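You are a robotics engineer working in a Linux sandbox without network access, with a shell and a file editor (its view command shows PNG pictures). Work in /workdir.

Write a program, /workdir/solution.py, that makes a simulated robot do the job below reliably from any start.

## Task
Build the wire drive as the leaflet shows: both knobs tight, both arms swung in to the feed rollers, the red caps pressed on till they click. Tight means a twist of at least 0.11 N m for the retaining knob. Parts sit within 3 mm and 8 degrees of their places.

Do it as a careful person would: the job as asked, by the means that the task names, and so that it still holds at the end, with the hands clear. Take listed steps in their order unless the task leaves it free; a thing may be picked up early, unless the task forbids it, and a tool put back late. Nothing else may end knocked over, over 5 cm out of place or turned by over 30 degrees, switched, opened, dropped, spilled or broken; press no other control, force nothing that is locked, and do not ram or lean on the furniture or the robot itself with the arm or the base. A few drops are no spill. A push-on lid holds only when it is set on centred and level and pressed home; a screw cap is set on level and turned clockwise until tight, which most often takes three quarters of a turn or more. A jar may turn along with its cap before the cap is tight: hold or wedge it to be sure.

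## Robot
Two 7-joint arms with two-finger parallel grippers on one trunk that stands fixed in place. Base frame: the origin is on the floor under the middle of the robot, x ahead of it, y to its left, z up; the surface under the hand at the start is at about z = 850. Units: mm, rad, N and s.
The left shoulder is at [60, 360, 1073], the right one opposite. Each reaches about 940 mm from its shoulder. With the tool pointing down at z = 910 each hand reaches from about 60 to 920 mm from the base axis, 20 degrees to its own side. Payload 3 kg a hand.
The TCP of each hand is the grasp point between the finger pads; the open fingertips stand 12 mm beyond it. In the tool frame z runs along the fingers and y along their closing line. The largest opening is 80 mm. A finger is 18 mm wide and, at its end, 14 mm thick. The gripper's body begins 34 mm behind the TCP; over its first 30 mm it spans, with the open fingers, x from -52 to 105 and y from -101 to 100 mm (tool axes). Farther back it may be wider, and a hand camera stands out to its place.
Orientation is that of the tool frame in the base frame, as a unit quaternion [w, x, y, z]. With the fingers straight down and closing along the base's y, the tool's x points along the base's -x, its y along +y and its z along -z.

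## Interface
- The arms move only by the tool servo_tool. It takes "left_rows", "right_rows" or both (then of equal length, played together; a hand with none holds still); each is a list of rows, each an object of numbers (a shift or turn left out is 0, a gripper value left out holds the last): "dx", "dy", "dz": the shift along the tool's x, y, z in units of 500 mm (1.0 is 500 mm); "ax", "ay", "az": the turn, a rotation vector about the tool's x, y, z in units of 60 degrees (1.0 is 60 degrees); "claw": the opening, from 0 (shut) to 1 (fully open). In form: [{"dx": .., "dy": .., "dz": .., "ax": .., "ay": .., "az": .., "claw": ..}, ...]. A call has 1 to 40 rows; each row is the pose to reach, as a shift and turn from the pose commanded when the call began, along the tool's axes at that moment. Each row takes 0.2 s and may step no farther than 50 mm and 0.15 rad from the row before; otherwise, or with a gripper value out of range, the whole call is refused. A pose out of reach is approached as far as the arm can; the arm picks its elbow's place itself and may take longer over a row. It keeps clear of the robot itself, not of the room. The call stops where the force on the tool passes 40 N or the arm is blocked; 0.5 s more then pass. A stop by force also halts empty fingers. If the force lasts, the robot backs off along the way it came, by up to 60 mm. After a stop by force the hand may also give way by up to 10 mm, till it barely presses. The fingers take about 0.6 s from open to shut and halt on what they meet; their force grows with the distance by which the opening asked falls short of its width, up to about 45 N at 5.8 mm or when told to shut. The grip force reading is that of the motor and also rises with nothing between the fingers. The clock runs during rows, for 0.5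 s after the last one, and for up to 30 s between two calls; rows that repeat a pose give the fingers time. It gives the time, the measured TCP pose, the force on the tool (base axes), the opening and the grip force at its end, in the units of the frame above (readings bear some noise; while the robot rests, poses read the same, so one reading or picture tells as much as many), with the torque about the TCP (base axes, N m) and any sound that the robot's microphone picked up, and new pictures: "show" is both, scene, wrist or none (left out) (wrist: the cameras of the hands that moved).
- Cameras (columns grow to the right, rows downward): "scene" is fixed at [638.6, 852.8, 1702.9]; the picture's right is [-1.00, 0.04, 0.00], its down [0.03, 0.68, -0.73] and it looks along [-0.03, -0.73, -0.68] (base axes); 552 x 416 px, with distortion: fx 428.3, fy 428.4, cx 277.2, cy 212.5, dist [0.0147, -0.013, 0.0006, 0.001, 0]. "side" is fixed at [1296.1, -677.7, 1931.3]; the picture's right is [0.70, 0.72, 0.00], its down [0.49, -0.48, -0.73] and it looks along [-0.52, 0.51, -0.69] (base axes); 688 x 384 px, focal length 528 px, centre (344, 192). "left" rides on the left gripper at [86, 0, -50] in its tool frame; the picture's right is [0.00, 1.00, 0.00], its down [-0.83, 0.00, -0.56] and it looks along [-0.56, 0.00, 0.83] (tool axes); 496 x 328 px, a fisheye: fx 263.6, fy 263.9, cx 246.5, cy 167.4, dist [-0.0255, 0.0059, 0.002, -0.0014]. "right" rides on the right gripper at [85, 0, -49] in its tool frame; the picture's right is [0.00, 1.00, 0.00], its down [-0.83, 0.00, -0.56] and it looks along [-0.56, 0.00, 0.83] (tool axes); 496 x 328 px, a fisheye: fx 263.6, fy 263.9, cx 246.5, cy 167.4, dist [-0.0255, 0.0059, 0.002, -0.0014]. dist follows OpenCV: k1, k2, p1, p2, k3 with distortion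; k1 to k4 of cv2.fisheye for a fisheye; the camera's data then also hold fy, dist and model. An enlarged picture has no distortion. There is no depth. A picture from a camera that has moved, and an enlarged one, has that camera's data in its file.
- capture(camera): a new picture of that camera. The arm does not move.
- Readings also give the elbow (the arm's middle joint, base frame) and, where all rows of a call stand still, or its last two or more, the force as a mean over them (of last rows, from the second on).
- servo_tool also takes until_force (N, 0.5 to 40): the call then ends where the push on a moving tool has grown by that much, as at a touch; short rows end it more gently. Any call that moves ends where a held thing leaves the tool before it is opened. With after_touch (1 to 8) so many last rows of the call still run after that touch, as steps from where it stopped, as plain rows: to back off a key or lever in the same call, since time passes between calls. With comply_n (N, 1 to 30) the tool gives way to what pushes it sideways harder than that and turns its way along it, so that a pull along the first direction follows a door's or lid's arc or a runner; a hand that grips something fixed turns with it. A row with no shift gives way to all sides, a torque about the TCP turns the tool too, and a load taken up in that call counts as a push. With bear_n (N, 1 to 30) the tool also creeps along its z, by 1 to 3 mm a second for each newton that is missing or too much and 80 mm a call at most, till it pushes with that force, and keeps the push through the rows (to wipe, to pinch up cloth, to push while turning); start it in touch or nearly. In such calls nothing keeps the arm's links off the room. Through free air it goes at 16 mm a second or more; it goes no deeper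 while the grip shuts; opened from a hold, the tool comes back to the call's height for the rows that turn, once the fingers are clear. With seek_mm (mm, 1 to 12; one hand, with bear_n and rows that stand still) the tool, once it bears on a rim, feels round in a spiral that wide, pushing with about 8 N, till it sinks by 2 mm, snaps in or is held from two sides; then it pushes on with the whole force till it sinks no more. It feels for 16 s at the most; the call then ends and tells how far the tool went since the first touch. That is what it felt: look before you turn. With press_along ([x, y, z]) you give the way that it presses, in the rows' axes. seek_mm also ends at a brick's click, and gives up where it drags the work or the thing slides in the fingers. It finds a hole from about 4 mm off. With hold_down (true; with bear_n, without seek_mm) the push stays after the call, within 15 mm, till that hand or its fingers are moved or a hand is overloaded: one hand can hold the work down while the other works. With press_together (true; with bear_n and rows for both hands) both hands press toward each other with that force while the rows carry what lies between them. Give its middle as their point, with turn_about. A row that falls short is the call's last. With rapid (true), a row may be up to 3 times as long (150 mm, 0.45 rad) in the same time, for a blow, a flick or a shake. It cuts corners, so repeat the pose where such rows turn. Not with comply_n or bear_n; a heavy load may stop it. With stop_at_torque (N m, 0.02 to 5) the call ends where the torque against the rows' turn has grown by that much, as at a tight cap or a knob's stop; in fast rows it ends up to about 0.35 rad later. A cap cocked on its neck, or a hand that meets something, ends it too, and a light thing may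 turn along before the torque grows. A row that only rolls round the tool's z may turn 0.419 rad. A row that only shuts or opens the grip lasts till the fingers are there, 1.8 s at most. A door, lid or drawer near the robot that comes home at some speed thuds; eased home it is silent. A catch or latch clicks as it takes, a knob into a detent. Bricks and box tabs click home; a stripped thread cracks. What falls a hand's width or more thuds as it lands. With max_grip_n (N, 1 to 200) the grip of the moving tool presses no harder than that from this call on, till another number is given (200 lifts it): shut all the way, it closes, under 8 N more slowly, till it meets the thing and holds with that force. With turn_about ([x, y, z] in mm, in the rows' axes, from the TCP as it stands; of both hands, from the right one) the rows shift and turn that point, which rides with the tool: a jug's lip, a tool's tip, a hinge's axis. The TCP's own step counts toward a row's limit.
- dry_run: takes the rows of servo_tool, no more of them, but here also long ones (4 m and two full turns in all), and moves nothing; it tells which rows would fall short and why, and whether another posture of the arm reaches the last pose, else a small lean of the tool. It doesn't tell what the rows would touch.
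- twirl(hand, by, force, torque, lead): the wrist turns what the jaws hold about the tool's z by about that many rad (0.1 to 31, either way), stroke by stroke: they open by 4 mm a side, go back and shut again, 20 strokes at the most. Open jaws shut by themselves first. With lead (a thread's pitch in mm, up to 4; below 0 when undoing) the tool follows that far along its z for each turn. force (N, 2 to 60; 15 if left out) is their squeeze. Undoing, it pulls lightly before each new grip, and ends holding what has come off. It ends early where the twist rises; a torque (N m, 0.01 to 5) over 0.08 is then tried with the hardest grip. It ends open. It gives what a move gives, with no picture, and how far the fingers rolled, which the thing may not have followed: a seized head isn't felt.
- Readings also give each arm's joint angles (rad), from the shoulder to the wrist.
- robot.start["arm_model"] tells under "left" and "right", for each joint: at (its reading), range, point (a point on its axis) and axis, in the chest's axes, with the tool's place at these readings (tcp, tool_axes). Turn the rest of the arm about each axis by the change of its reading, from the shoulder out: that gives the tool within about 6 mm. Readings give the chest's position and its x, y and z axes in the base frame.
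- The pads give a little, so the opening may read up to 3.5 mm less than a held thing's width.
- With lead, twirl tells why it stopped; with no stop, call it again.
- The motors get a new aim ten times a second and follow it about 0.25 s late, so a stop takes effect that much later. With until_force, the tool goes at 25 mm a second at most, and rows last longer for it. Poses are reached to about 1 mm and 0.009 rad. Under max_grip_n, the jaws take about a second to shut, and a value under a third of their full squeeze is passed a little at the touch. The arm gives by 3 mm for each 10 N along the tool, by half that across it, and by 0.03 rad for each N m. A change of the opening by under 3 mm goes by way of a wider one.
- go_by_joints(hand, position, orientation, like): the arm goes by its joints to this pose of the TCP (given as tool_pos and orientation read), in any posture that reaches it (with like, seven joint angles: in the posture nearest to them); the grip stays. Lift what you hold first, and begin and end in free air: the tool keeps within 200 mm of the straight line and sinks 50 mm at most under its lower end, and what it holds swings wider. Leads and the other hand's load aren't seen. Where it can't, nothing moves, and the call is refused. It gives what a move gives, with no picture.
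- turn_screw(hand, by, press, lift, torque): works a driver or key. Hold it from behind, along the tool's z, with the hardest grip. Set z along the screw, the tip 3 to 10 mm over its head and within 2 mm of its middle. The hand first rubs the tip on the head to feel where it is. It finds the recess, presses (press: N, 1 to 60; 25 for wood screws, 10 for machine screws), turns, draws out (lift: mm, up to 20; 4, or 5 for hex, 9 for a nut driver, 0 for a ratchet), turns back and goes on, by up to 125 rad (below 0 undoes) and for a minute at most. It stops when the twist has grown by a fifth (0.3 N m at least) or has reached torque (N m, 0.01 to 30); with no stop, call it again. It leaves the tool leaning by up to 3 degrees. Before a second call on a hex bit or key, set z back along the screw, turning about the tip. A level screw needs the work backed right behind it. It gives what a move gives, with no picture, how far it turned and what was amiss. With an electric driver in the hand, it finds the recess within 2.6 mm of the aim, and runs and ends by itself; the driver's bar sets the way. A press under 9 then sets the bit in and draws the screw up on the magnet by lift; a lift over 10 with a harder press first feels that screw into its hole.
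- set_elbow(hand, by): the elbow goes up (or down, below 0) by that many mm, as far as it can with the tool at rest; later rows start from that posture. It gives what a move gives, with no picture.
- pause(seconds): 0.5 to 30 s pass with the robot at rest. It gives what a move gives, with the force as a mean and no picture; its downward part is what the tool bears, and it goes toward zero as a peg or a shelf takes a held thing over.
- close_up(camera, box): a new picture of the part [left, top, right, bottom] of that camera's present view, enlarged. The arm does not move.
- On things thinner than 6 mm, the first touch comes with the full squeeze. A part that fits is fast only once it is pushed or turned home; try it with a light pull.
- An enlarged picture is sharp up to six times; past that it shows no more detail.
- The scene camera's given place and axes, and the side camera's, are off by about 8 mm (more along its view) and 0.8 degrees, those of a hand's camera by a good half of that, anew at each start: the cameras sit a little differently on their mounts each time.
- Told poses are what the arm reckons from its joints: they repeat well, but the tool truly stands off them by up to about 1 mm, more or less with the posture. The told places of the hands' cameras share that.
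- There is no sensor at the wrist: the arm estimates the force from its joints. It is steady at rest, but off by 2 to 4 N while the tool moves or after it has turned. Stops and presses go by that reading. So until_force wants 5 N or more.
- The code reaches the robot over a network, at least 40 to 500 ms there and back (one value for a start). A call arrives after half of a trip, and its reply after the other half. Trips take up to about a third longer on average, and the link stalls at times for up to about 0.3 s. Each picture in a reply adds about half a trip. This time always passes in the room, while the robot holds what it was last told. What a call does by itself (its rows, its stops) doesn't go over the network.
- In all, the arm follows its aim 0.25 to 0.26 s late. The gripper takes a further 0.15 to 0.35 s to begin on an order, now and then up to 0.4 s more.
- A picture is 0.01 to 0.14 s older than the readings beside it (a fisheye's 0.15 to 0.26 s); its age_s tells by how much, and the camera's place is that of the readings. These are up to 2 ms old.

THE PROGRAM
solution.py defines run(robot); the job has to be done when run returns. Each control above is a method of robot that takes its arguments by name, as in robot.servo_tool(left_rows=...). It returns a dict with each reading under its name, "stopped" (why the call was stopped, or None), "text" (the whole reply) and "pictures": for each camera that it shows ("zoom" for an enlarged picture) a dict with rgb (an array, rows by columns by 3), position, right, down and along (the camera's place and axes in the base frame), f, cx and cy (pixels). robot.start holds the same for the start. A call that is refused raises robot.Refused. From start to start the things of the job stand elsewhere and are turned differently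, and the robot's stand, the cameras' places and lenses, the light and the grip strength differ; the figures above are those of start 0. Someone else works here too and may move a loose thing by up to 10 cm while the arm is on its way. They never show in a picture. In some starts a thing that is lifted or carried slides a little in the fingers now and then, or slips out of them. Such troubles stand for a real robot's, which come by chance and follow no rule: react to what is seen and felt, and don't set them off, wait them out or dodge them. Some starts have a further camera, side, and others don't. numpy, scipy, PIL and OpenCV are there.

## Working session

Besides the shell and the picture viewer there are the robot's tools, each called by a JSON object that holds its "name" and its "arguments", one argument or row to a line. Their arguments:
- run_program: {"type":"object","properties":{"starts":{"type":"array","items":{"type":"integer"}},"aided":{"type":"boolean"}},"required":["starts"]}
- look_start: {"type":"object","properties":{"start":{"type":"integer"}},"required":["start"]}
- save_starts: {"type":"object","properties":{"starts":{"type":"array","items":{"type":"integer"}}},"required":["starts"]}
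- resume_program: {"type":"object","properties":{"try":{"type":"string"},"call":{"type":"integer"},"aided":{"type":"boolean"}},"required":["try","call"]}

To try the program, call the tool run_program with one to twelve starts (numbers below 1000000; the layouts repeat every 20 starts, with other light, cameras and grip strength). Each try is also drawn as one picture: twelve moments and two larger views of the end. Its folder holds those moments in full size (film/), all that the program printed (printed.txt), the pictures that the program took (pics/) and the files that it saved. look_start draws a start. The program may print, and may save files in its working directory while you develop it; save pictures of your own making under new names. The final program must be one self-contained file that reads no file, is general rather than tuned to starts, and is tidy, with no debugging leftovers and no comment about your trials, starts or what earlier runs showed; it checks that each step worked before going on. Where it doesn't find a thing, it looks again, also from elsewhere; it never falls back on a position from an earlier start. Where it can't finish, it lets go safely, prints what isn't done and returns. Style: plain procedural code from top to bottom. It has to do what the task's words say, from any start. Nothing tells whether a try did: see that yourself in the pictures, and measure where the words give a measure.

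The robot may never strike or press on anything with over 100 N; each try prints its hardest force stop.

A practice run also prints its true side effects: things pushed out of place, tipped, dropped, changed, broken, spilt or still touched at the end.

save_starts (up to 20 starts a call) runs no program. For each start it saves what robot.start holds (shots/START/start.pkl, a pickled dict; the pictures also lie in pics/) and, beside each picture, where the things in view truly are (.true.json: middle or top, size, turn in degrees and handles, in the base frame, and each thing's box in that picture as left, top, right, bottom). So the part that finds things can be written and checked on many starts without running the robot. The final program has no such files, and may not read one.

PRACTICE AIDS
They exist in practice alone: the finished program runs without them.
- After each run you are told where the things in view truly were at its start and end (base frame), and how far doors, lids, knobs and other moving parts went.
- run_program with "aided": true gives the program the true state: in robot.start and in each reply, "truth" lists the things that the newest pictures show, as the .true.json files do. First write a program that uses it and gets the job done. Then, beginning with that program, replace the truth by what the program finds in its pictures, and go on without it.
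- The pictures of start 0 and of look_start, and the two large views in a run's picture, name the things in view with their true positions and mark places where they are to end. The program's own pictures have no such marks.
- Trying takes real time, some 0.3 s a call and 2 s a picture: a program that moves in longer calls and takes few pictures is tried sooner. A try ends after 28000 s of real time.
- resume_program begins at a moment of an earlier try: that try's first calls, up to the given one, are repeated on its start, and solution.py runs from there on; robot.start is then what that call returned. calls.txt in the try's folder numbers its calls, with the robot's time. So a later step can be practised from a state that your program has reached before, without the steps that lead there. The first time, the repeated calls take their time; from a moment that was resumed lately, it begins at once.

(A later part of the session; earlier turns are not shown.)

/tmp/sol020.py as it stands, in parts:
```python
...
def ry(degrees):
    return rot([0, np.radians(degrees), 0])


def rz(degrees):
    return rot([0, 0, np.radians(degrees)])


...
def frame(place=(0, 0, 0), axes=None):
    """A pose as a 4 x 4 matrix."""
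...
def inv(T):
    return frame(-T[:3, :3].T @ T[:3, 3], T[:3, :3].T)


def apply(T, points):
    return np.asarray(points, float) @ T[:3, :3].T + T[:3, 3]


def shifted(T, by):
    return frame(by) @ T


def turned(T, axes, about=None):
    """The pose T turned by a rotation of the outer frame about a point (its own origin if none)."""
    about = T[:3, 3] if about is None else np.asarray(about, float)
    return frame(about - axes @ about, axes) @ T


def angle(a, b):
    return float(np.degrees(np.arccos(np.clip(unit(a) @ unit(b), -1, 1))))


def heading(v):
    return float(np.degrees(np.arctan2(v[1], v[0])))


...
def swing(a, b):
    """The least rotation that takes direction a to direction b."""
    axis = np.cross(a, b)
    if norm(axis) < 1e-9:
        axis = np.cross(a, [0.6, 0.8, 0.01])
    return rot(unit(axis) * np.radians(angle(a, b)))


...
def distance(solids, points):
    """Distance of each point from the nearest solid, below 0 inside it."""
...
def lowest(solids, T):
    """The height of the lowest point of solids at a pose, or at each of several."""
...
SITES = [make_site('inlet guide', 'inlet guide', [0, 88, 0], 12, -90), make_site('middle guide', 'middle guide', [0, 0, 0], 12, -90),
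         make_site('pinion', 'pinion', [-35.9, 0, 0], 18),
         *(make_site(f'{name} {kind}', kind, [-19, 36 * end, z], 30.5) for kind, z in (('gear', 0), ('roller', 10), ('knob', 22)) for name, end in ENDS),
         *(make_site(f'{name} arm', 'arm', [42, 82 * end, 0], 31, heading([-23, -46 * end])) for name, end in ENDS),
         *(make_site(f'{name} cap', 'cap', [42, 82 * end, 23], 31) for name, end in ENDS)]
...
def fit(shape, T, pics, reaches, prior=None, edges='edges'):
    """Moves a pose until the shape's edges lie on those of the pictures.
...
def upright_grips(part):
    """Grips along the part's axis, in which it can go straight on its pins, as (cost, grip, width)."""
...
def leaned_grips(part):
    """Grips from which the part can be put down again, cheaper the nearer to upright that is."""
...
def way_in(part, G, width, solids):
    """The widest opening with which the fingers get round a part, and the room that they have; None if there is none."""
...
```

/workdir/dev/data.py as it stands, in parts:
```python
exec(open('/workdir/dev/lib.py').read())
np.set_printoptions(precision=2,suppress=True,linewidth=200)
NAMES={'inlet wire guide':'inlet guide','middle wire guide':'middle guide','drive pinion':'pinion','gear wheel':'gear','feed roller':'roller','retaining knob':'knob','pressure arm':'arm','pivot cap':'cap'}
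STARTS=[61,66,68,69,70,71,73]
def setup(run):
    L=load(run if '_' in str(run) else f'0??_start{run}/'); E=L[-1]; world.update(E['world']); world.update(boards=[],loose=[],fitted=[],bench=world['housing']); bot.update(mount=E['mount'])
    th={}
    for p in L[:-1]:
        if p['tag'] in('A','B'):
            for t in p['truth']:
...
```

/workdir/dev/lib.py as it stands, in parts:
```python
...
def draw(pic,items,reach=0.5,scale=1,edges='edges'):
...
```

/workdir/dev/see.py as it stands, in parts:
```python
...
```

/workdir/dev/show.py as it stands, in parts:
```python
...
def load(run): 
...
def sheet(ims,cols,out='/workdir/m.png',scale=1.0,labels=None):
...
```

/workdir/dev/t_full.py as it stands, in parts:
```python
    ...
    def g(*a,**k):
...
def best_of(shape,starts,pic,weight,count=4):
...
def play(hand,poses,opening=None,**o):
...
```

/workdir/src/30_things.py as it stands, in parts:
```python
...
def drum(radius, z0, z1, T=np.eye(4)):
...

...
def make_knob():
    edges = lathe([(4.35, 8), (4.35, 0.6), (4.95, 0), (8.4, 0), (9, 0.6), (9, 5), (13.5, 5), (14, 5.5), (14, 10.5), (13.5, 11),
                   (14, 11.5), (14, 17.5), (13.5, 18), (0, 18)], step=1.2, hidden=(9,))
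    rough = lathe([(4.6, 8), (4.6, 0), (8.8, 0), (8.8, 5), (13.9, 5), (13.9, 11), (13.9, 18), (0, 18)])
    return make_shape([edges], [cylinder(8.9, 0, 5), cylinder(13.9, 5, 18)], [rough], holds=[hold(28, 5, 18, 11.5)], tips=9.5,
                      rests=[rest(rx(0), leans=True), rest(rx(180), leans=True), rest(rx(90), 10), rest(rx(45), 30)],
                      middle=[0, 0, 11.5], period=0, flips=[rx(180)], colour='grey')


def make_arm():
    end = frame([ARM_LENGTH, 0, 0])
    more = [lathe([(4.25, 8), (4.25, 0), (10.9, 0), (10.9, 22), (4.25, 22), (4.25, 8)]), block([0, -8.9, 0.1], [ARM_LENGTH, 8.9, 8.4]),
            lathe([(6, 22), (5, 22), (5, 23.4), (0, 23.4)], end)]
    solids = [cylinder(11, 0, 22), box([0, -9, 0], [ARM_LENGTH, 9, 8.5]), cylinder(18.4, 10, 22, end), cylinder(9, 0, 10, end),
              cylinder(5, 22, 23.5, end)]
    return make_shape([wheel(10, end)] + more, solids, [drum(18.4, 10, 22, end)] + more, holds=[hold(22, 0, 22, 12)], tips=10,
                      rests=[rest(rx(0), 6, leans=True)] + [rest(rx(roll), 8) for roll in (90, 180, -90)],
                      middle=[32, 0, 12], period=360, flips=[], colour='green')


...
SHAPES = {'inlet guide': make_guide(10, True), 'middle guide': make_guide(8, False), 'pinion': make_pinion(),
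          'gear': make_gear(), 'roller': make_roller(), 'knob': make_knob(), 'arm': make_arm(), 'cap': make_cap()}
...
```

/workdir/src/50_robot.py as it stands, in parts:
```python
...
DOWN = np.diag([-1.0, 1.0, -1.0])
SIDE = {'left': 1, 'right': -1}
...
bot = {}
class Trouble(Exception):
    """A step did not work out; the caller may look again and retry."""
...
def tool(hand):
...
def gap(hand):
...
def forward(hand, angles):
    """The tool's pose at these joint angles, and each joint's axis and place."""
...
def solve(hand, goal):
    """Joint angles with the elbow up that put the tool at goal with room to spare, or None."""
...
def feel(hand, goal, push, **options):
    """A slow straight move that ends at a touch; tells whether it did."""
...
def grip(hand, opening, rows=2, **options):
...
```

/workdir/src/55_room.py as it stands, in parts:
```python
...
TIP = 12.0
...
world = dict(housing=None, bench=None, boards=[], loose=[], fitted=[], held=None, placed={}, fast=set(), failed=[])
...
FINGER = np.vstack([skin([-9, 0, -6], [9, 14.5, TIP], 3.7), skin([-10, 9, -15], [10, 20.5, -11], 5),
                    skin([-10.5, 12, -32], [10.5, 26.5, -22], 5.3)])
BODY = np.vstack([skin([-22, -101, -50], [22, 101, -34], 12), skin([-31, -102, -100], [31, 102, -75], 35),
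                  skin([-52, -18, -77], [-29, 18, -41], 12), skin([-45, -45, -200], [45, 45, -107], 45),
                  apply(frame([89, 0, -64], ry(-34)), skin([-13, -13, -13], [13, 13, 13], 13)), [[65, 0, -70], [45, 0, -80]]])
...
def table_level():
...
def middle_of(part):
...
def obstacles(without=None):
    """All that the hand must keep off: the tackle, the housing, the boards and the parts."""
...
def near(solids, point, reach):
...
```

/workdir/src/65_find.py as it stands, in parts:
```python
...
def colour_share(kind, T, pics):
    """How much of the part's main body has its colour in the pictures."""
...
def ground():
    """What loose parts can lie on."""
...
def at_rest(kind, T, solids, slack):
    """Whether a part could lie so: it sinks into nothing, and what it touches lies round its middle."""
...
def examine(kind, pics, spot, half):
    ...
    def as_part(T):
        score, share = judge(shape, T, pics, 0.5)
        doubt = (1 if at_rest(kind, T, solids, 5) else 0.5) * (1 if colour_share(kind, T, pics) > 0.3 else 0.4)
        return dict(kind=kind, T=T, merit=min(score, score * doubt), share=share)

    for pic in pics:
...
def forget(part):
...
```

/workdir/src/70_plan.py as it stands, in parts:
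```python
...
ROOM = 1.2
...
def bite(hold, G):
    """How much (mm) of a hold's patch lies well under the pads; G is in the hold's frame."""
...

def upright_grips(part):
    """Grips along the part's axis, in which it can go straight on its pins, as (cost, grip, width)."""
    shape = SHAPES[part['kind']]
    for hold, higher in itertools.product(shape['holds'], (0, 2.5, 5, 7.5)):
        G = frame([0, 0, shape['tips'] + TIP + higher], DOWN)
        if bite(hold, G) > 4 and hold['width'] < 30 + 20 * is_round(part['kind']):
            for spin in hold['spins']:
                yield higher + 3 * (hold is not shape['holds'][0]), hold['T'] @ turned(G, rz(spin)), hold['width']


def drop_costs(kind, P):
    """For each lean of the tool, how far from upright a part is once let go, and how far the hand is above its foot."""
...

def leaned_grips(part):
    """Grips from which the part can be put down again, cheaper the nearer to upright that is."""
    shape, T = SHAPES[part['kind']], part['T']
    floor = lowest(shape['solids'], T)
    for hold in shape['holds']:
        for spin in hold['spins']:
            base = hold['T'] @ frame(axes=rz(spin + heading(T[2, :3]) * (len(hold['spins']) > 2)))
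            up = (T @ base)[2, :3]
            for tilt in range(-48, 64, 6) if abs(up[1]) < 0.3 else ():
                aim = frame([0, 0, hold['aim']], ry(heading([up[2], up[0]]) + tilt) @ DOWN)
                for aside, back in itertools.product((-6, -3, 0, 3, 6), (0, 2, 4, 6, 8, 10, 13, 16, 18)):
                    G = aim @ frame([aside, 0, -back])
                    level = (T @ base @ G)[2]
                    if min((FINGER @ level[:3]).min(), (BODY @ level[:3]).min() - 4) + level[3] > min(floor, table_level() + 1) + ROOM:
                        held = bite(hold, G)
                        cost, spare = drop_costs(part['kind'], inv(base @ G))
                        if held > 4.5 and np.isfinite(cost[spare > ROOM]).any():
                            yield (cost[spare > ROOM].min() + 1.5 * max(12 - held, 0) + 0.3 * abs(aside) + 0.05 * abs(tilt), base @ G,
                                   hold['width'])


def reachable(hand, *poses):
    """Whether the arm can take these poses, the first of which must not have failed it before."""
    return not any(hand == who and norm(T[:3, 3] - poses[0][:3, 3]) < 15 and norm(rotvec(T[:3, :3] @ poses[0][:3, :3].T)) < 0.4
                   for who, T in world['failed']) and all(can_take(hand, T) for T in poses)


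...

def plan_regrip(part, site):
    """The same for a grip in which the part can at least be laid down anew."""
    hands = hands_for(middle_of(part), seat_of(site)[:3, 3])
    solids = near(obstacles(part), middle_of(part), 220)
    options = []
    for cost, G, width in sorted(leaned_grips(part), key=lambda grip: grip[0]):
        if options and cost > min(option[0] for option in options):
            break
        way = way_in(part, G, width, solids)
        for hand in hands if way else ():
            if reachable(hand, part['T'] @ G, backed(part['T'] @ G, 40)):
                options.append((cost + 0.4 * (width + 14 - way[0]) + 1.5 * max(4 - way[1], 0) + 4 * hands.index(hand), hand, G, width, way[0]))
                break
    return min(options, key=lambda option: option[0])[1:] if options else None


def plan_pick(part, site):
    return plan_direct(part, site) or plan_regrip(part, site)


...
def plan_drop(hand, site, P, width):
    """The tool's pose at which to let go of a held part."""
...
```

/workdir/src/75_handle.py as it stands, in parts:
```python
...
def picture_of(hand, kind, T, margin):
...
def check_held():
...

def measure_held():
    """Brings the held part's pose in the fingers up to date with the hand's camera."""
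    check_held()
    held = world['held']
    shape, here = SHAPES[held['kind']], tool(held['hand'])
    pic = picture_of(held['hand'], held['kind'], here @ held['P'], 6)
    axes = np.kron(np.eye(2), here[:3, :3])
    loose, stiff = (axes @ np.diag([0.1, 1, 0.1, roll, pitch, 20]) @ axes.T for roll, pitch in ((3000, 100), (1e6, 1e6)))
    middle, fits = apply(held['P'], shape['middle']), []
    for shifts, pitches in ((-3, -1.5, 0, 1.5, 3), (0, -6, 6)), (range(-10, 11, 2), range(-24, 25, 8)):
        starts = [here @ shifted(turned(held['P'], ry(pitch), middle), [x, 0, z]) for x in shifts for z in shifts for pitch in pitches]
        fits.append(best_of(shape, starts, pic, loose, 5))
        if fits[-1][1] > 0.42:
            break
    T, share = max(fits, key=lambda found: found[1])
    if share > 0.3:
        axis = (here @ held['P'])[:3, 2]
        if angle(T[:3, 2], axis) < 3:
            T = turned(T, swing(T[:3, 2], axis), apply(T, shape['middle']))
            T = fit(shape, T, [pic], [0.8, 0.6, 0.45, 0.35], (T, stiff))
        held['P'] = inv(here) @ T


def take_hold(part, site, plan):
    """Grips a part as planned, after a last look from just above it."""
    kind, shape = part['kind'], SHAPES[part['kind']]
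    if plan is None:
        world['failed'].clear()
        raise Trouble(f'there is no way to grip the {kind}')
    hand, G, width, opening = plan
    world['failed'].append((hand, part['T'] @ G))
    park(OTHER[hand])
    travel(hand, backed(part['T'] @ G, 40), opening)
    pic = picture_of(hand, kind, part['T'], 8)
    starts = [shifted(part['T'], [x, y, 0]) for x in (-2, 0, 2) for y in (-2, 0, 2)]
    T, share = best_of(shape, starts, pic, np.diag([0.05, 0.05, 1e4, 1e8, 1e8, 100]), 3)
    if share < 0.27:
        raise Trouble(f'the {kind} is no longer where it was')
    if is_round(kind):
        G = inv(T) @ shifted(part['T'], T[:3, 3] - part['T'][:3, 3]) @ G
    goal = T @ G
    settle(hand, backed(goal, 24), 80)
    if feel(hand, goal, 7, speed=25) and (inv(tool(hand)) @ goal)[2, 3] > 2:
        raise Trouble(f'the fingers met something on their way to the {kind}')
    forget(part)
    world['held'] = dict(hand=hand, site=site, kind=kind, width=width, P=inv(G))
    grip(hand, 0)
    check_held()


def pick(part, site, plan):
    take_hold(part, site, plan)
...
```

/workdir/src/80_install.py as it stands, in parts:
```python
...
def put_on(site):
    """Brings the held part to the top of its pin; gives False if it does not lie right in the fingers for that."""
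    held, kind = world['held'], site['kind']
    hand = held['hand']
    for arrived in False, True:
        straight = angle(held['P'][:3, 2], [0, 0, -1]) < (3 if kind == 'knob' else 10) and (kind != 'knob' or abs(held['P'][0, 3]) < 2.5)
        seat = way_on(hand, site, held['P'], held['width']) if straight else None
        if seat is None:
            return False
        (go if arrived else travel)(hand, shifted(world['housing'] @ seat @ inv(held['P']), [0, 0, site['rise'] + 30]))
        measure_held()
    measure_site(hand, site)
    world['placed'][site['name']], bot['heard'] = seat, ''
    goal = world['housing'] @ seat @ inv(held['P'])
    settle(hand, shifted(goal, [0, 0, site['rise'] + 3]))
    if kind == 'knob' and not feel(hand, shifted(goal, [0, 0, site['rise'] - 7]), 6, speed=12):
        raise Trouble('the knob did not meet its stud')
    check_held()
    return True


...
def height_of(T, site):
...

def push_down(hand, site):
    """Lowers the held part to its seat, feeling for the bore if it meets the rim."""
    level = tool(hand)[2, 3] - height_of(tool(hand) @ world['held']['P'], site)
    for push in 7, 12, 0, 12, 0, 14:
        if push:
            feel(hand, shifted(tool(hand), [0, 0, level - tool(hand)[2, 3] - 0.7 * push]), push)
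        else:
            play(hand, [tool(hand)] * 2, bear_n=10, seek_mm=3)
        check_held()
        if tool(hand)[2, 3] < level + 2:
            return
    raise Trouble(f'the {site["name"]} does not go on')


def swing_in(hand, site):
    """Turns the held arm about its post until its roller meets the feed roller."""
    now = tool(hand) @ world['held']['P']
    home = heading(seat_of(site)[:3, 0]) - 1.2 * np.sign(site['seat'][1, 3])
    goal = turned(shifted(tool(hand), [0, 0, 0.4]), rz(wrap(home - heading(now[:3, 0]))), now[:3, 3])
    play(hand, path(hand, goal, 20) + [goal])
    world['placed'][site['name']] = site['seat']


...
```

View /workdir/m.png

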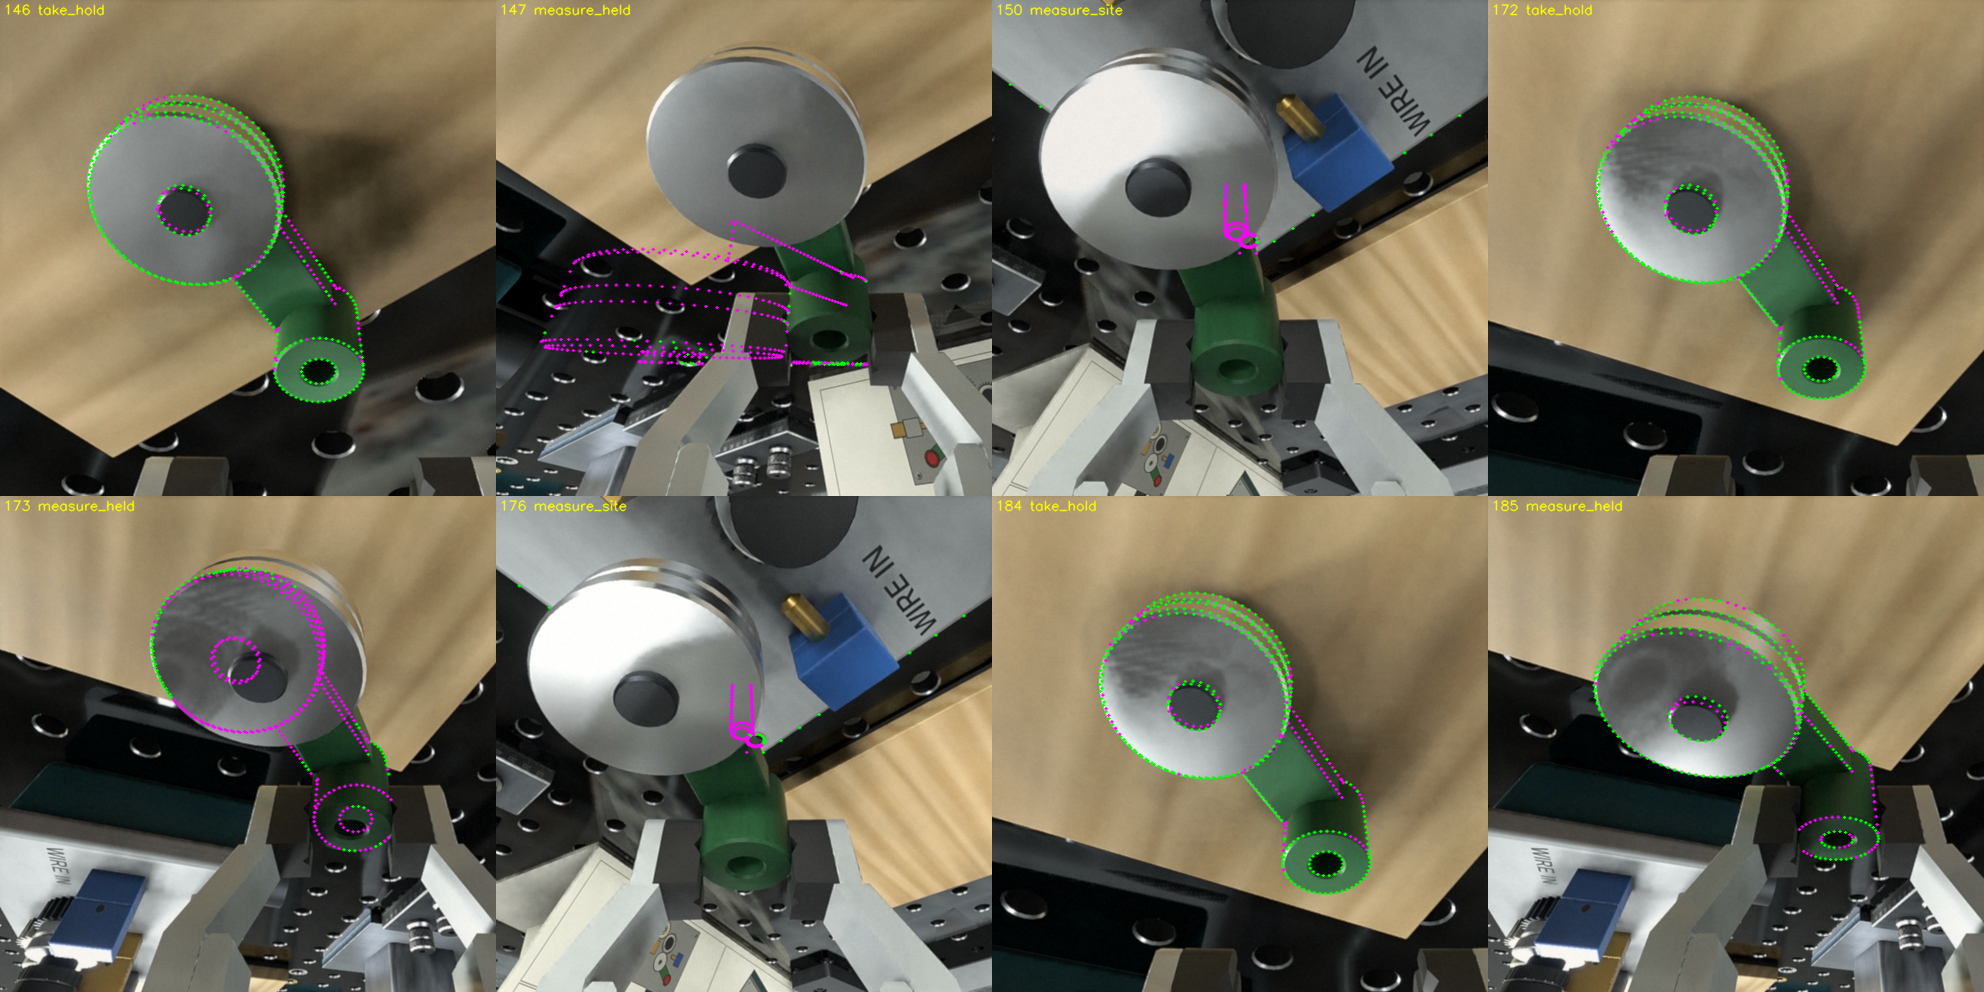

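```bash
cd /workdir && show(){ echo "#### $1 $2"; sed -n "/== $2/,/== /p" runs/028_start$1/trace.txt | head -$3 | grep -v UNWIND | cut -c1-170 | sed 's/force as was asked.*/force/'; }; show 27 "middle guide" 16; show 118 "second knob" 48; grep -n "40 N" runs/028_start118/trace.txt | cut -c1-200; python3 - <<'E'
import glob,re,collections
st=collections.defaultdict(list)
for f in glob.glob('/workdir/runs/0[12][08]_start*/trace.txt'):
    name=None
    for l in open(f):
        if '== ' in l: name=l.split('== ')[1].strip().replace('first ','').replace('second ','')
        m=re.search(r'(measure_held|measure_site|on_pin|take_hold:.*gap \S+):? share (\S+)',l)
        if m: st[name,m.group(1).split(':')[0]].append(float(m.group(2)))
import numpy as np
for k in sorted(st): v=np.array(st[k]); print(k,len(v),np.percentile(v,[0,2,10,50]).round(2),(v<0.3).sum())
E
```

```text
#### 27 middle guide
[ 169   285s] == middle guide
[ 175   298s]    inspect: [ 577.4 -307.7  866.7] tilt 0 yaw -146 share 0.58 moved 1.4  #45..46
[ 175   298s]    plan_pick: right lean 0 yaw -56 width 16 open 30 inhand tilt 0 
[ 183   313s]    take_hold: gap 15.8 share 0.76 P [ 0.  0. 26.] axis [ 0.  0. -1.]  #47
[ 185   315s]    measure_held: share 0.84 P [-0.49  0.13 26.81] axis [-0. -0. -1.]  #48
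[ 189   322s]    measure_held: share 0.80 P [-0.45  0.07 26.77] axis [-0. -0. -1.]  #49
[ 191   323s]    measure_held: share 0.79 P [-0.51  0.09 26.84] axis [-0. -0. -1.]  #50
[ 193   323s]    measure_site: share 0.69 seat [611.66  17.16] [612.31  17.92] [612.66  17.88]  #51..52
[ 197   331s]       play 7 -> [612.4  18.  930.7] aim z 922.6 F [ 1.7 -0.8 -0.3] part [612.86  18.09 903.86] | force
[ 198   332s]       play 12 -> [612.4  18.1 930.6] aim z 919.1 F [0.3 0.2 0.3] part [613.02  18.19 903.76] | force
[ 199   338s]       play 10 3 -> [611.2  16.4 930.5] aim z 930.6 F [2.7 0.2 1.3] part [611.98  16.71 903.67] | it sank and bears again, or is held from two sides; the com
[ 200   339s]       play 12 -> [611.2  16.5 930.4] aim z 919.1 F [ 0.  -0.1 -0.4] part [611.98  16.81 903.57] | force
[ 201   345s]       play 10 3 -> [611.8  17.2 930.6] aim z 930.4 F [-2.2  0.   0.8] part [612.58  17.35 903.76] | it sank and bears again, or is held from two sides; the 
[ 202   346s]       play 14 -> [611.7  17.1 930.6] aim z 917.7 F [ 0.2  0.3 -0.1] part [612.48  17.25 903.76] | force
[ 202   346s]    work_home TROUBLE: the middle guide does not go on pics 53..52
[ 204   349s]    measure_held: share 0.77 P [-0.39 -0.05 29.74] axis [-0. -0. -1.]  #53
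#### 118 second knob
[ 460   918s] == second knob
[ 466   928s]    inspect: [ 627.6 -464.   849.9] tilt 0 yaw -12 share 0.55 moved 3.2  #127..128
[ 466   928s]    plan_pick: right lean 0 yaw -82 width 28 open 42 inhand tilt 0 
[ 474   941s]    take_hold: gap 26.8 share 0.77 P [-0.   0.  21.5] axis [-0.  0. -1.]  #129
[ 476   943s]    measure_held: share 0.61 P [-0.09  0.16 21.04] axis [-0. -0. -1.]  #130
[ 480   951s]    measure_held: share 0.54 P [-0.3   0.13 21.19] axis [-0. -0. -1.]  #131
[ 482   952s]    measure_held: share 0.55 P [-0.32  0.14 21.22] axis [-0.  0. -1.]  #132
[ 484   952s]    measure_site: share 0.66 seat [643.22 -68.91] [642.62 -68.9 ] [643.62 -68.61]  #133..134
[ 488   962s]       play 6 -> [643.2 -68.8 950.8] aim z 944.6 F [-0.6 -0.3  0. ] part [643.5  -68.56 929.58] | force
[ 489  1002s]       twirl 10 -> [643.3 -69.3 949.6] None ['fingers rolled: 10.001']
[ 490  1002s]    on_pin: share 0.61 at [643.58 -69.18] height 6.01 yaw 90.1  #135
[ 494  1067s]       twirl 14 -> [642.6 -68.9 946.1] None ['fingers rolled: 13.998']
[ 495  1067s]    on_pin: share 0.61 at [642.53 -68.17] height 2.98 yaw 91.8  #136
[ 499  1140s]       twirl 14 -> [641.5 -59.6 943.8] the force on the tool passed its limit a ['fingers rolled: 12.357']
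[ 500  1140s]    on_pin: share 0.07 None  #137
[ 500  1140s]    work_home TROUBLE: the second knob is not down tight yet pics 135..137
[ 504  1151s]    find_housing: [669.1 -25.5 898.1] tilt 0 yaw -1  #138
[ 504  1151s]    HOUSING MOVED [669.1 -25.5 899.9] tilt 0 yaw -1
[ 504  1151s]    recover:   #138
[ 507  1160s]    on_pin: share 0.71 at [650.32 -60.62] height 0.30 yaw 88.9  #139
[ 507  1160s]    plan_pick: right lean 0 yaw -21 width 28 open 42 inhand tilt 0 
[ 515  1173s]    take_hold: gap 26.8 share 0.66 P [ 0.   0.  21.5] axis [-0.  0. -1.]  #140
[ 516  1196s]       twirl 10 -> [649.5 -60.4 943.4] the twist at the wrist rose to the torqu ['fingers rolled: 1.117']
[ 517  1196s]    on_pin: share 0.59 at [649.48 -59.48] height 0.52 yaw 85.5  #141
[ 521  1212s]       twirl 14 -> [649.8 -59.8 943.4] the twist at the wrist rose to the torqu ['fingers rolled: 0.035']
[ 522  1212s]    on_pin: share 0.59 at [649.71 -59.44] height 0.14 yaw 88.3  #142
[ 524  1214s]    on_pin: share 0.66 at [649.75 -59.68] height -0.15 yaw 88.3  #143
[ 524  1214s] == first arm
('arm', 'measure_held') 169 [0.1  0.11 0.14 0.57] 42
('arm', 'measure_site') 46 [0.04 0.05 0.24 0.68] 5
('arm', 'on_pin') 104 [0.35 0.41 0.46 0.51] 0
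('arm', 'take_hold') 53 [0.36 0.46 0.51 0.61] 0
('cap', 'measure_held') 150 [0.64 0.65 0.67 0.72] 0
('cap', 'measure_site') 40 [0.48 0.48 0.55 0.72] 0
('cap', 'on_pin') 80 [0.69 0.7  0.74 0.84] 0
('cap', 'take_hold') 55 [0.4  0.51 0.58 0.8 ] 0
('gear', 'measure_held') 157 [0.54 0.61 0.66 0.74] 0
('gear', 'measure_site') 47 [0.36 0.46 0.53 0.57] 0
('gear', 'on_pin') 47 [0.56 0.58 0.6  0.68] 0
('gear', 'take_hold') 58 [0.5  0.57 0.67 0.74] 0
('inlet guide', 'measure_held') 220 [0.43 0.66 0.69 0.76] 0
('inlet guide', 'measure_site') 24 [0.49 0.51 0.54 0.66] 0
('inlet guide', 'on_pin') 24 [0.56 0.59 0.65 0.7 ] 0
('inlet guide', 'take_hold') 100 [0.33 0.5  0.55 0.62] 0
('knob', 'measure_held') 162 [0.13 0.2  0.52 0.6 ] 4
('knob', 'measure_site') 42 [0.6  0.62 0.64 0.7 ] 0
('knob', 'on_pin') 213 [0.07 0.54 0.58 0.63] 1
('knob', 'take_hold') 61 [0.36 0.38 0.63 0.75] 0
('middle guide', 'measure_held') 87 [0.67 0.7  0.77 0.82] 0
('middle guide', 'measure_site') 25 [0.52 0.53 0.57 0.66] 0
('middle guide', 'on_pin') 24 [0.72 0.72 0.72 0.87] 0
('middle guide', 'take_hold') 30 [0.61 0.63 0.66 0.77] 0
('pinion', 'measure_held') 74 [0.54 0.55 0.56 0.6 ] 0
('pinion', 'measure_site') 24 [0.55 0.55 0.57 0.64] 0
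('pinion', 'on_pin') 24 [0.6  0.6  0.6  0.64] 0
('pinion', 'take_hold') 25 [0.37 0.38 0.46 0.62] 0
('roller', 'measure_held') 143 [0.6  0.68 0.71 0.76] 0
('roller', 'measure_site') 45 [0.47 0.47 0.51 0.55] 0
('roller', 'on_pin') 45 [0.68 0.69 0.71 0.76] 0
('roller', 'take_hold') 50 [0.48 0.52 0.73 0.82] 0
```

```bash
cd /workdir && export OMP_NUM_THREADS=1 OPENBLAS_NUM_THREADS=1 && cat > /tmp/k.py <<'E'
exec(open('/workdir/dev/plan.py').read().split('def one')[0])
E=load('028_start24/')[-1]
class R: start=E['start']
bot.update(robot=R,reading=E['reading']); world.update(E['world']); world['failed']=[]
part=[p for p in world['loose'] if p['kind']=='knob'][0]; site=SITES[8]
print(part['T'].round(2),middle_of(part)); print([ (B[:3,3].round(),heading(B[:3,0])) for B in world['boards']], [(p['kind'],middle_of(p).round()) for p in world['loose']])
solids=near(obstacles(part),middle_of(part),220)
def why(h,T):
    a=solve(h,T)
    if a is None: return 'noIK'
    _,ax,pl=forward(h,a); fa=np.linspace(pl[3],pl[4],7); sp=np.vstack([fa,fa[4:]+70*ax[5],pl[4]+85*ax[5],apply(T,[[0,0,-190],[0,0,-255]])])
    d=distance(obstacles(),sp); return f'{d.min():.0f}@{d.argmin()} z{sp[d.argmin(),2]:.0f}'
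print('upright')
for c,G,w in upright_grips(part):
    T=part['T']@G; wy=way_in(part,G,w,solids)
    if wy: print(c,round(heading(-T[:3,0])),wy,[why(h,T) for h in SIDE])
print('leaned'); n=0
for c,G,w in sorted(leaned_grips(part),key=lambda g:g[0]):
    T=part['T']@G; wy=way_in(part,G,w,solids); n+=1
    if wy: print(round(c),round(heading(-T[:3,0])),T[:3,2].round(2),wy,[why(h,T) for h in SIDE])
print(n)
E
python3 /tmp/k.py | head -90; python3 dev/see.py 028_start24 '[112,113]' 2
```

```text
[[   0.91   -0.15   -0.39  441.34]
 [  -0.11    0.82   -0.57 -187.47]
 [   0.41    0.56    0.72  856.1 ]
 [   0.      0.      0.      1.  ]] [ 436.82 -194.    864.42]
[(array([ 583., -245.,  850.]), -89.4561083534781), (array([608., 368., 850.]), -87.01907461524567)] [('arm', array([646., 410., 877.])), ('middle guide', array([564., -58., 915.])), ('cap', array([ 658., -279.,  874.])), ('cap', array([460., 195., 860.])), ('arm', array([532., 327., 878.])), ('knob', array([ 437., -194.,  864.]))]
upright
leaned
2919
```

View /workdir/m.png

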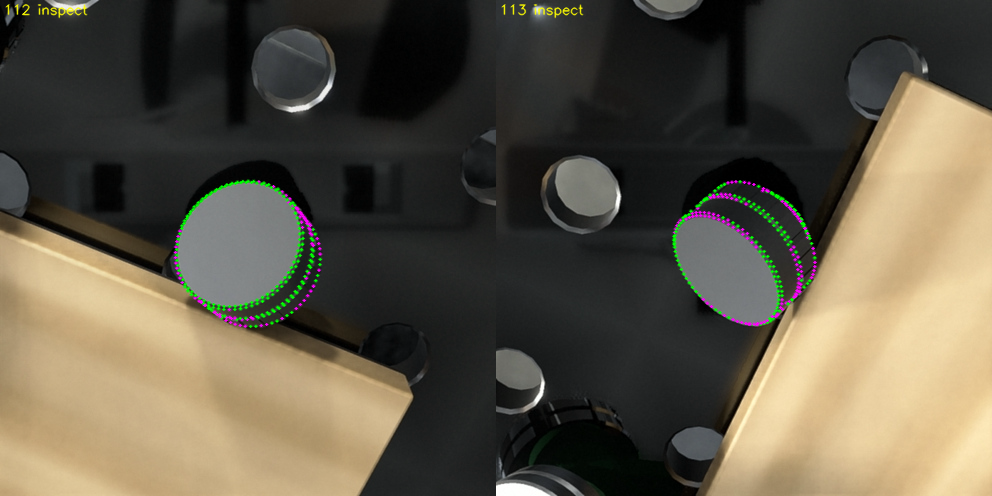

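```bash
cd /workdir && grep -h "survey:" runs/028_*/trace.txt runs/020_*/trace.txt | tr ';' '\n' | grep -E "\[ *-?[0-9] +-1[12][0-9] +1[0-9]\]" | sort | uniq -c | head; python3 - <<'E'
import glob,re
for f in glob.glob('/workdir/runs/0[12][08]_start*/trace.txt'):
    name=None; L=open(f).read().splitlines()
    for i,l in enumerate(L):
        if '== ' in l: name=l
        m=re.search(r'measure_held: share (\S+)',l)
        if m and float(m.group(1))<0.35 and 'arm' not in name: print(f.split('/')[-2],name[-12:],l[15:140]); print('      ',[k[15:110] for k in L[i-4:i] if 'plan_pick' in k])
E
sed -n 60,163p src/40_fit.py
```

```text
     14  middle guide [   1 -125   15] t1 m22
      1  middle guide [   2 -125   15] t1 m22
028_start104  second knob   measure_held: share 0.13 P [ 0.  0. 22.] axis [ 0.  0. -1.]  #117
       ['  plan_pick: None ', '  plan_pick: left lean 24 yaw -30 width 22 open 36 inhand tilt 0 ']
028_start104  second knob   measure_held: share 0.13 P [ 0.  0. 22.] axis [ 0.  0. -1.]  #118
       ['  plan_pick: left lean 24 yaw -30 width 22 open 36 inhand tilt 0 ']
028_start24  second knob   measure_held: share 0.13 P [ 0.  0. 22.] axis [ 0.  0. -1.]  #117
       ['  plan_pick: left lean 24 yaw -31 width 22 open 36 inhand tilt 0 ']
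028_start24  second knob   measure_held: share 0.13 P [ 0.  0. 22.] axis [ 0.  0. -1.]  #118
       ['  plan_pick: left lean 24 yaw -31 width 22 open 36 inhand tilt 0 ']
    keep &= ~hidden_by(pic['screens'], points, pic['cam'][:3, 3], -0.5)
    normals = unit(along)[:, ::-1] * [1, -1]
    return points[keep], pixels[keep], depth[keep], normals[keep], weight[keep]


def find_edges(pic, pixels, normals, reach, blur):
    """For each sample the offset (px) of the likeliest edge along its normal, and how clear that edge is (0 to 1)."""
    step = max(0.5, reach / 12)
    offsets = np.arange(-np.ceil(reach / step) - 1, np.ceil(reach / step) + 2) * step
    tensor = sample(gradients(pic, blur), pixels[:, None] + offsets[None, :, None] * normals[:, None])
    nx, ny = normals[:, :1], normals[:, 1:]
    across = tensor[..., 0] * nx * nx + 2 * tensor[..., 1] * nx * ny + tensor[..., 2] * ny * ny
    lengthwise = tensor[..., 0] + tensor[..., 2] - across
    clear = np.maximum(across - 3 * lengthwise, 0) / (across + 1.0)
    strength = np.sqrt(np.maximum(across, 1e-9))
    left, mid, right = strength[:, :-2], strength[:, 1:-1], strength[:, 2:]
    merit = ((mid > left) & (mid >= right)) * clear[:, 1:-1]
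    best = np.argmax(merit * mid ** 0.25 * np.exp(-1.2 * (offsets[1:-1] / reach) ** 2), axis=1)
    i = np.arange(len(best))
    left, mid, right = left[i, best], mid[i, best], right[i, best]
    fine = np.clip(0.5 * (right - left) / np.maximum(2 * mid - left - right, 1e-6), -0.5, 0.5)
    return offsets[best + 1] + fine * step, merit[i, best]


def match(shape, T, pic, reach, edges='edges'):
    """Compares a posed shape with a picture within reach (mm).

    Gives the points, the way (in space) in which each moves across its edge, its miss (mm), how clear and how
    near its edge is, and the length that it stands for."""
    points, pixels, depth, normals, weight = in_view(shape, T, pic, edges)
    if len(points) < 5:
        return np.zeros((0, 3)), np.zeros((0, 3)), np.zeros(0), np.zeros(0), np.zeros(0)
    per_mm = pic['f'] / np.median(depth)
    reach = max(reach * per_mm, 1.6)
    offset, clear = find_edges(pic, pixels, normals, reach, reach / 3.5)
    slope = -((pixels - pic['mid']) * normals).sum(1) / pic['f']
    across = np.c_[normals, slope] @ pic['cam'][:3, :3].T
    return points, across, offset * depth / pic['f'], clear / (1 + (offset / (0.5 * reach)) ** 4), weight


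def fit(shape, T, pics, reaches, prior=None, edges='edges'):
    """Moves a pose until the shape's edges lie on those of the pictures.

    prior is a pose and a 6 x 6 weight on the shift and turn away from it, both in the base's axes."""
    for reach in reaches:
        stiff, pull = np.diag([0.02] * 3 + [6.0] * 3) / reach ** 2, np.zeros(6)
        for pic in pics:
            points, across, miss, good, weight = match(shape, T, pic, reach, edges)
            J = np.c_[across, np.cross(points - T[:3, 3], across)]
            w = 0.2 * weight * good / (0.25 * reach) ** 2
            stiff, pull = stiff + J.T @ (J * w[:, None]), pull + J.T @ (w * miss)
        if prior is not None:
            stiff = stiff + prior[1]
            pull = pull + prior[1] @ np.r_[prior[0][:3, 3] - T[:3, 3], rotvec(prior[0][:3, :3] @ T[:3, :3].T)]
        change = np.linalg.solve(stiff, pull)
        T = frame(T[:3, 3] + change[:3], rot(change[3:]) @ T[:3, :3])
    return T


def rate(shape, T, pics, reach=0.5, edges='edges'):
    """The share of the expected edges that the pictures show, and their length (mm).

    The direction in which the fewest are found counts for half, so that stripes alone do not pass."""
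    found = total = 0.0
    for pic in pics:
        across, _, good, weight = match(shape, T, pic, reach, edges)[1:]
        ways = (across @ pic['cam'][:3, :2] @ np.array([rz(a)[:2, 0] for a in range(0, 180, 15)]).T) ** 4
        worst = ((good * weight) @ ways / (weight @ ways + 1)).min()
        found, total = found + (good @ weight + worst * weight.sum()) / 2, total + weight.sum()
    return float(found / max(total, 1.0)), float(total)


def merit(shape, T, pics, reach=0.5, edges='edges'):
    """The length of the edges that are found, less a price for each that is expected."""
    share, length = rate(shape, T, pics, reach, edges)
    return (share - 0.2) * length


def is_toothed(shape):
    return 0 < shape['period'] < 90


def refine(shape, start, pics, weight, reach=2.0, finest=0.4):
    """The fit that begins at a pose, first by the rough edges; weight holds it near there."""
    stiffer = weight + is_toothed(shape) * np.diag([0, 0, 0, 1e3, 1e3, 1e3])
    T = fit(shape, start, pics, reach * np.array([1, 0.8, 0.6, 0.5]), (start, stiffer), 'rough')
    if is_toothed(shape):
        spins = [frame(axes=rz(shape['period'] * k / 6)) for k in range(6)]
        spin = max(spins, key=lambda S: merit(shape, T @ S, pics, 1.2))
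        T, start = T @ spin, start @ spin
    return fit(shape, T, pics, np.geomspace(1.2, finest, 6), (start, weight))


def best_of(shape, starts, pic, weight, count=4):
    """The best fit from the likeliest of many starts, and the share of its edges found."""
    first = 'rough'
    if is_toothed(shape):
        first, starts = 'edges', [T @ frame(axes=rz(shape['period'] * k / 4)) for T in starts for k in range(4)]
    fits = []
    for start in sorted(starts, key=lambda T: -merit(shape, T, [pic], 1.2, first))[:count]:
        T = fit(shape, start, [pic], [1.5, 1.2, 0.9], (start, weight), first)
        fits.append(fit(shape, T, [pic], np.geomspace(1.2, 0.35, 6), (start, weight)))
    T = max(fits, key=lambda T: merit(shape, T, [pic], 0.4))
    return T, rate(shape, T, [pic], 0.4)[0]
```

```bash
cd /workdir && cat > dev/sub.py <<'E'
def sub(f,a,b):
    f='/workdir/'+f; s=open(f).read(); assert s.count(a)==1,(f,a,s.count(a)); open(f,'w').write(s.replace(a,b))
E
python3 - <<'E'
exec(open('/workdir/dev/sub.py').read())
f='src/30_things.py'
sub(f,"holds=[hold(28, 5, 18, 11.5)], tips=9.5,","holds=[hold(28, 5, 18, 11.5)], tips=10.8,")
sub(f,"""[drum(18.4, 10, 22, end)] + more, holds=[hold(22, 0, 22, 12)], tips=10,
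                      rests=""","""[drum(18.4, 10, 22, end)] + more,
                      holds=[hold(22, 0, 22, 12), hold(37, 10, 22, 16, T=end)], tips=10,
                      rests=""")
f='src/65_find.py'
sub(f,"""        doubt = (1 if at_rest(kind, T, solids, 5) else 0.5) * (1 if colour_share(kind, T, pics) > 0.3 else 0.4)
""","""        doubt = (1 if at_rest(kind, T, solids, 5) else 0.5) * (1 if colour_share(kind, T, pics) > 0.3 else 0.4)
        doubt *= distance(ground(), apply(T, [shape['middle']]))[0] > -6
""")
f='src/70_plan.py'
sub(f,'''def upright_grips(part):''','''def overhang(kind, G):
    """How far beside the closing line a part's middle lies in a grip; its weight turns it about that line."""
    return abs(apply(inv(G), SHAPES[kind]['middle'])[0])


def upright_grips(part):''')
sub(f,'''            for spin in hold['spins']:
                yield higher + 3 * (hold is not shape['holds'][0]), hold['T'] @ turned(G, rz(spin)), hold['width']
''','''            for spun in (hold['T'] @ turned(G, rz(spin)) for spin in hold['spins']):
                lever = overhang(part['kind'], spun)
                if lever < 17:
                    yield higher + 3 * (hold is not shape['holds'][0]) + 0.4 * lever, spun, hold['width']
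''')
s=open('/workdir/'+f).read(); a=s.index('def leaned_grips('); b=s.index('def reachable(')
s=s[:a]+'''def relay_cost(part, G):
    """What it costs to take a part with a grip and lay it down anew: less the nearer to upright it will lie."""
    level = (part['T'] @ G)[2]
    floor = min(lowest(SHAPES[part['kind']]['solids'], part['T']), table_level() + 1)
    if min((FINGER @ level[:3]).min(), (BODY @ level[:3]).min() - 4) + level[3] < floor + ROOM:
        return np.inf
    cost, spare = drop_costs(part['kind'], inv(G))
    return cost[spare > ROOM].min(initial=np.inf) + 0.5 * max(overhang(part['kind'], G) - 10, 0)


def leaned_grips(part):
    """Grips on a part's holds at any lean of the tool, as (cost, grip, width)."""
    T = part['T']
    for hold in SHAPES[part['kind']]['holds']:
        for spin in hold['spins']:
            base = hold['T'] @ frame(axes=rz(spin + heading(T[2, :3]) * (len(hold['spins']) > 2)))
            up = (T @ base)[2, :3]
            for tilt in range(-48, 64, 6) if abs(up[1]) < 0.3 else ():
                aim = frame([0, 0, hold['aim']], ry(heading([up[2], up[0]]) + tilt) @ DOWN)
                for aside, back in itertools.product((-6, -3, 0, 3, 6), (0, 2, 4, 6, 8, 10, 13, 16, 18)):
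                    G = aim @ frame([aside, 0, -back])
                    held = bite(hold, G)
                    if held > 4.5:
                        yield relay_cost(part, base @ G) + 1.5 * max(12 - held, 0) + 0.3 * abs(aside) + 0.05 * abs(tilt), base @ G, hold['width']


def rough_grips(part):
    """Grips across a part from any side, with the pads on whatever stands out most."""
    points = SHAPES[part['kind']]['edges'][:, :3]
    for yaw, tilt in itertools.product(range(0, 360, 10), range(-45, 46, 15)):
        aim = inv(part['T']) @ frame(middle_of(part), rz(yaw) @ ry(tilt) @ DOWN)
        for aside, back in itertools.product((-6, -3, 0, 3, 6), (-3, 0, 3, 6, 9)):
            G = aim @ frame([aside, 0, -back])
            x, y, z = apply(inv(G), points).T
            firm, close = (np.abs(x) < 7) & (z > -4) & (z < TIP - 2), (np.abs(x) < 14) & (z < TIP + 5)
            if firm.any() and np.ptp(y[close]) - 1 < np.ptp(y[firm]) < 60:
                ends = np.c_[x, y, z][firm][[y[firm].argmin(), y[firm].argmax()]]
                G = G @ frame([0, ends[:, 1].mean(), 0])
                yield relay_cost(part, G) + 0.5 * abs(aside) + 0.3 * back + 0.1 * abs(tilt), G, np.ptp(y[firm])


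'''+s[b:]
open('/workdir/'+f,'w').write(s)
sub(f,'''def plan_regrip(part, site):
    """The same for a grip in which the part can at least be laid down anew."""''','''def plan_regrip(part, site, grips):
    """The same for the best of these grips, in which the part can at least be laid down anew."""''')
sub(f,'''    for cost, G, width in sorted(leaned_grips(part), key=lambda grip: grip[0]):
        if options and cost > min(option[0] for option in options):
''','''    for cost, G, width in sorted(grips, key=lambda grip: grip[0]):
        if cost >= min([option[0] for option in options] + [np.inf]):
''')
sub(f,"or plan_regrip(part, site)","or plan_regrip(part, site, leaned_grips(part)) or plan_regrip(part, site, rough_grips(part))")
f='src/75_handle.py'
s=open('/workdir/'+f).read(); a=s.index('def measure_held('); b=s.index('def take_hold(')
s=s[:a]+'''def measure_held():
    """Brings the held part's pose in the fingers up to date with the hand's camera; tells whether it was made out."""
    check_held()
    held = world['held']
    shape, here = SHAPES[held['kind']], tool(held['hand'])
    pic = picture_of(held['hand'], held['kind'], here @ held['P'], 6)
    axes = np.kron(np.eye(2), here[:3, :3])
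    loose, stiff = (axes @ np.diag([0.1, 1, 0.1, roll, pitch, 20]) @ axes.T for roll, pitch in ((3000, 100), (1e6, 1e6)))
    fits = []
    for shifts, pitches, yaws in (((-3, -1.5, 0, 1.5, 3), (0, -6, 6), (0,)), (range(-10, 11, 2), range(-24, 25, 8), (0,)),
                                  ((-3, 0, 3), range(-32, 33, 8), range(-32, 33, 8))):
        turns = [turned(held['P'], ry(pitch) @ rz(yaw), [0, 0, 6]) for pitch in pitches for yaw in yaws]
        fits.append(best_of(shape, [here @ shifted(P, [x, 0, z]) for P in turns for x in shifts for z in shifts], pic, loose, 5))
        if fits[-1][1] > 0.42:
            break
    T, share = max(fits, key=lambda found: found[1])
    if share > 0.3:
        axis = (here @ held['P'])[:3, 2]
        if angle(T[:3, 2], axis) < 3:
            T = turned(T, swing(T[:3, 2], axis), apply(T, shape['middle']))
            T = fit(shape, T, [pic], [0.8, 0.6, 0.45, 0.35], (T, stiff))
        held['P'] = inv(here) @ T
    return share > 0.3


'''+s[b:]
open('/workdir/'+f,'w').write(s)
sub(f,'''    grip(hand, 0)
    check_held()
''','''    grip(hand, 0)
    if 8 < gap(hand) < width - 3.5:  # it has turned as the fingers shut
        world['held']['width'] = gap(hand) + 1
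    check_held()
''')
sub(f,'''    measure_held()
    goal = shifted(goal, [0, 0, floor - lowest(solids, goal @ held['P'])])
    if feel(hand, goal, 6, speed=20) and tool(hand)[2, 3] > goal[2, 3] + 7:''','''    leeway = 7 if measure_held() else 22
    goal = shifted(goal, [0, 0, floor - lowest(solids, goal @ held['P'])])
    if feel(hand, goal, 6, speed=20) and tool(hand)[2, 3] > goal[2, 3] + leeway:''')
f='src/80_install.py'
sub(f,'''[0, 0, site['rise'] + 30]))
        measure_held()
''','''[0, 0, site['rise'] + 30]))
        if not measure_held():
            return False
''')
s=open('/workdir/'+f).read(); a=s.index('def push_down('); b=s.index('def swing_in(')
s=s[:a]+'''def push_down(hand, site):
    """Lowers the held part to its seat, feeling for the bore if it meets the rim."""
    held = world['held']
    for push in 7, 12, 0, 12, 0, 14:
        if push:
            feel(hand, shifted(tool(hand), [0, 0, -height_of(tool(hand) @ held['P'], site) - 0.7 * push]), push)
        else:
            play(hand, [tool(hand)] * 2, bear_n=10, seek_mm=3)
        check_held()
        if height_of(tool(hand) @ held['P'], site) > 2 and push:
            measure_held()
        if height_of(tool(hand) @ held['P'], site) < 2:
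            return
    raise Trouble(f'the {site["name"]} does not go on')


'''+s[b:]
open('/workdir/'+f,'w').write(s)
E
export OMP_NUM_THREADS=1 OPENBLAS_NUM_THREADS=1
cat > /tmp/k2.py <<'E'
exec(open('/workdir/dev/plan.py').read().split('def one')[0])
E=load('028_start24/')[-1]
class R: start=E['start']
bot.update(robot=R,reading=E['reading']); world.update(E['world']); world['failed']=[]
part=[p for p in world['loose'] if p['kind']=='knob'][0]; site=SITES[8]
t0=time.time(); hand,G,w,o=plan_pick(part,site); T=part['T']@G; print(hand,T.round(2),w,o,inv(G).round(2),time.time()-t0, relay_cost(part,G))
forget(part); d=plan_drop(hand,site,inv(G),w); print(d.round(2),(d@inv(G)).round(2))
L=load('028_start107/'); ims=[]
for i,j in (146,147),(172,173),(184,185):
    p=L[j]; p['cache']={}; P=inv(p['tool'])@shifted(L[i]['fit'][1],[0,0,45]); P[:3,3]=[0,0,22]
    world['held']=dict(hand='left',kind='arm',P=P,width=22); tool=lambda h:p['tool']; picture_of=lambda *a:p; check_held=lambda:0
    t0=time.time(); print(measure_held(),world['held']['P'].round(2)[:3],time.time()-t0); ims.append(draw(p,[(SHAPES['arm'],p['tool']@world['held']['P'])]))
sheet(ims,3)
E
python3 /tmp/k2.py
```

```text
right [[   0.97    0.     -0.26  437.59]
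 [  -0.     -1.     -0.   -194.  ]
 [  -0.26   -0.     -0.97  867.32]
 [   0.      0.      0.      1.  ]] 29.85498159549686 43.85498159549686 [[ 0.77 -0.29 -0.57  6.52]
 [ 0.11 -0.82  0.57 -6.53]
 [-0.63 -0.5  -0.6   9.86]
 [ 0.    0.    0.    1.  ]] 3.730795383453369 101.22744658840003
[[  -0.6     0.6    -0.54  512.94]
 [   0.44    0.8     0.4  -294.42]
 [   0.67    0.     -0.74  882.5 ]
 [   0.      0.      0.      1.  ]] [[  -0.06   -0.04    1.    499.86]
 [   0.18   -0.98   -0.03 -292.85]
 [   0.98    0.17    0.06  879.53]
 [   0.      0.      0.      1.  ]]
True [[ 0.97 -0.24  0.    3.62]
 [-0.24 -0.97 -0.   -0.3 ]
 [ 0.    0.   -1.   23.61]] 2.6457412242889404
False [[ 0.86 -0.51 -0.    0.  ]
 [-0.51 -0.86 -0.    0.  ]
 [ 0.    0.   -1.   22.  ]] 2.644761800765991
True [[ 0.87 -0.49 -0.01 -0.05]
 [-0.49 -0.87 -0.   -0.58]
 [-0.01  0.   -1.   21.82]] 0.2232985496520996
```

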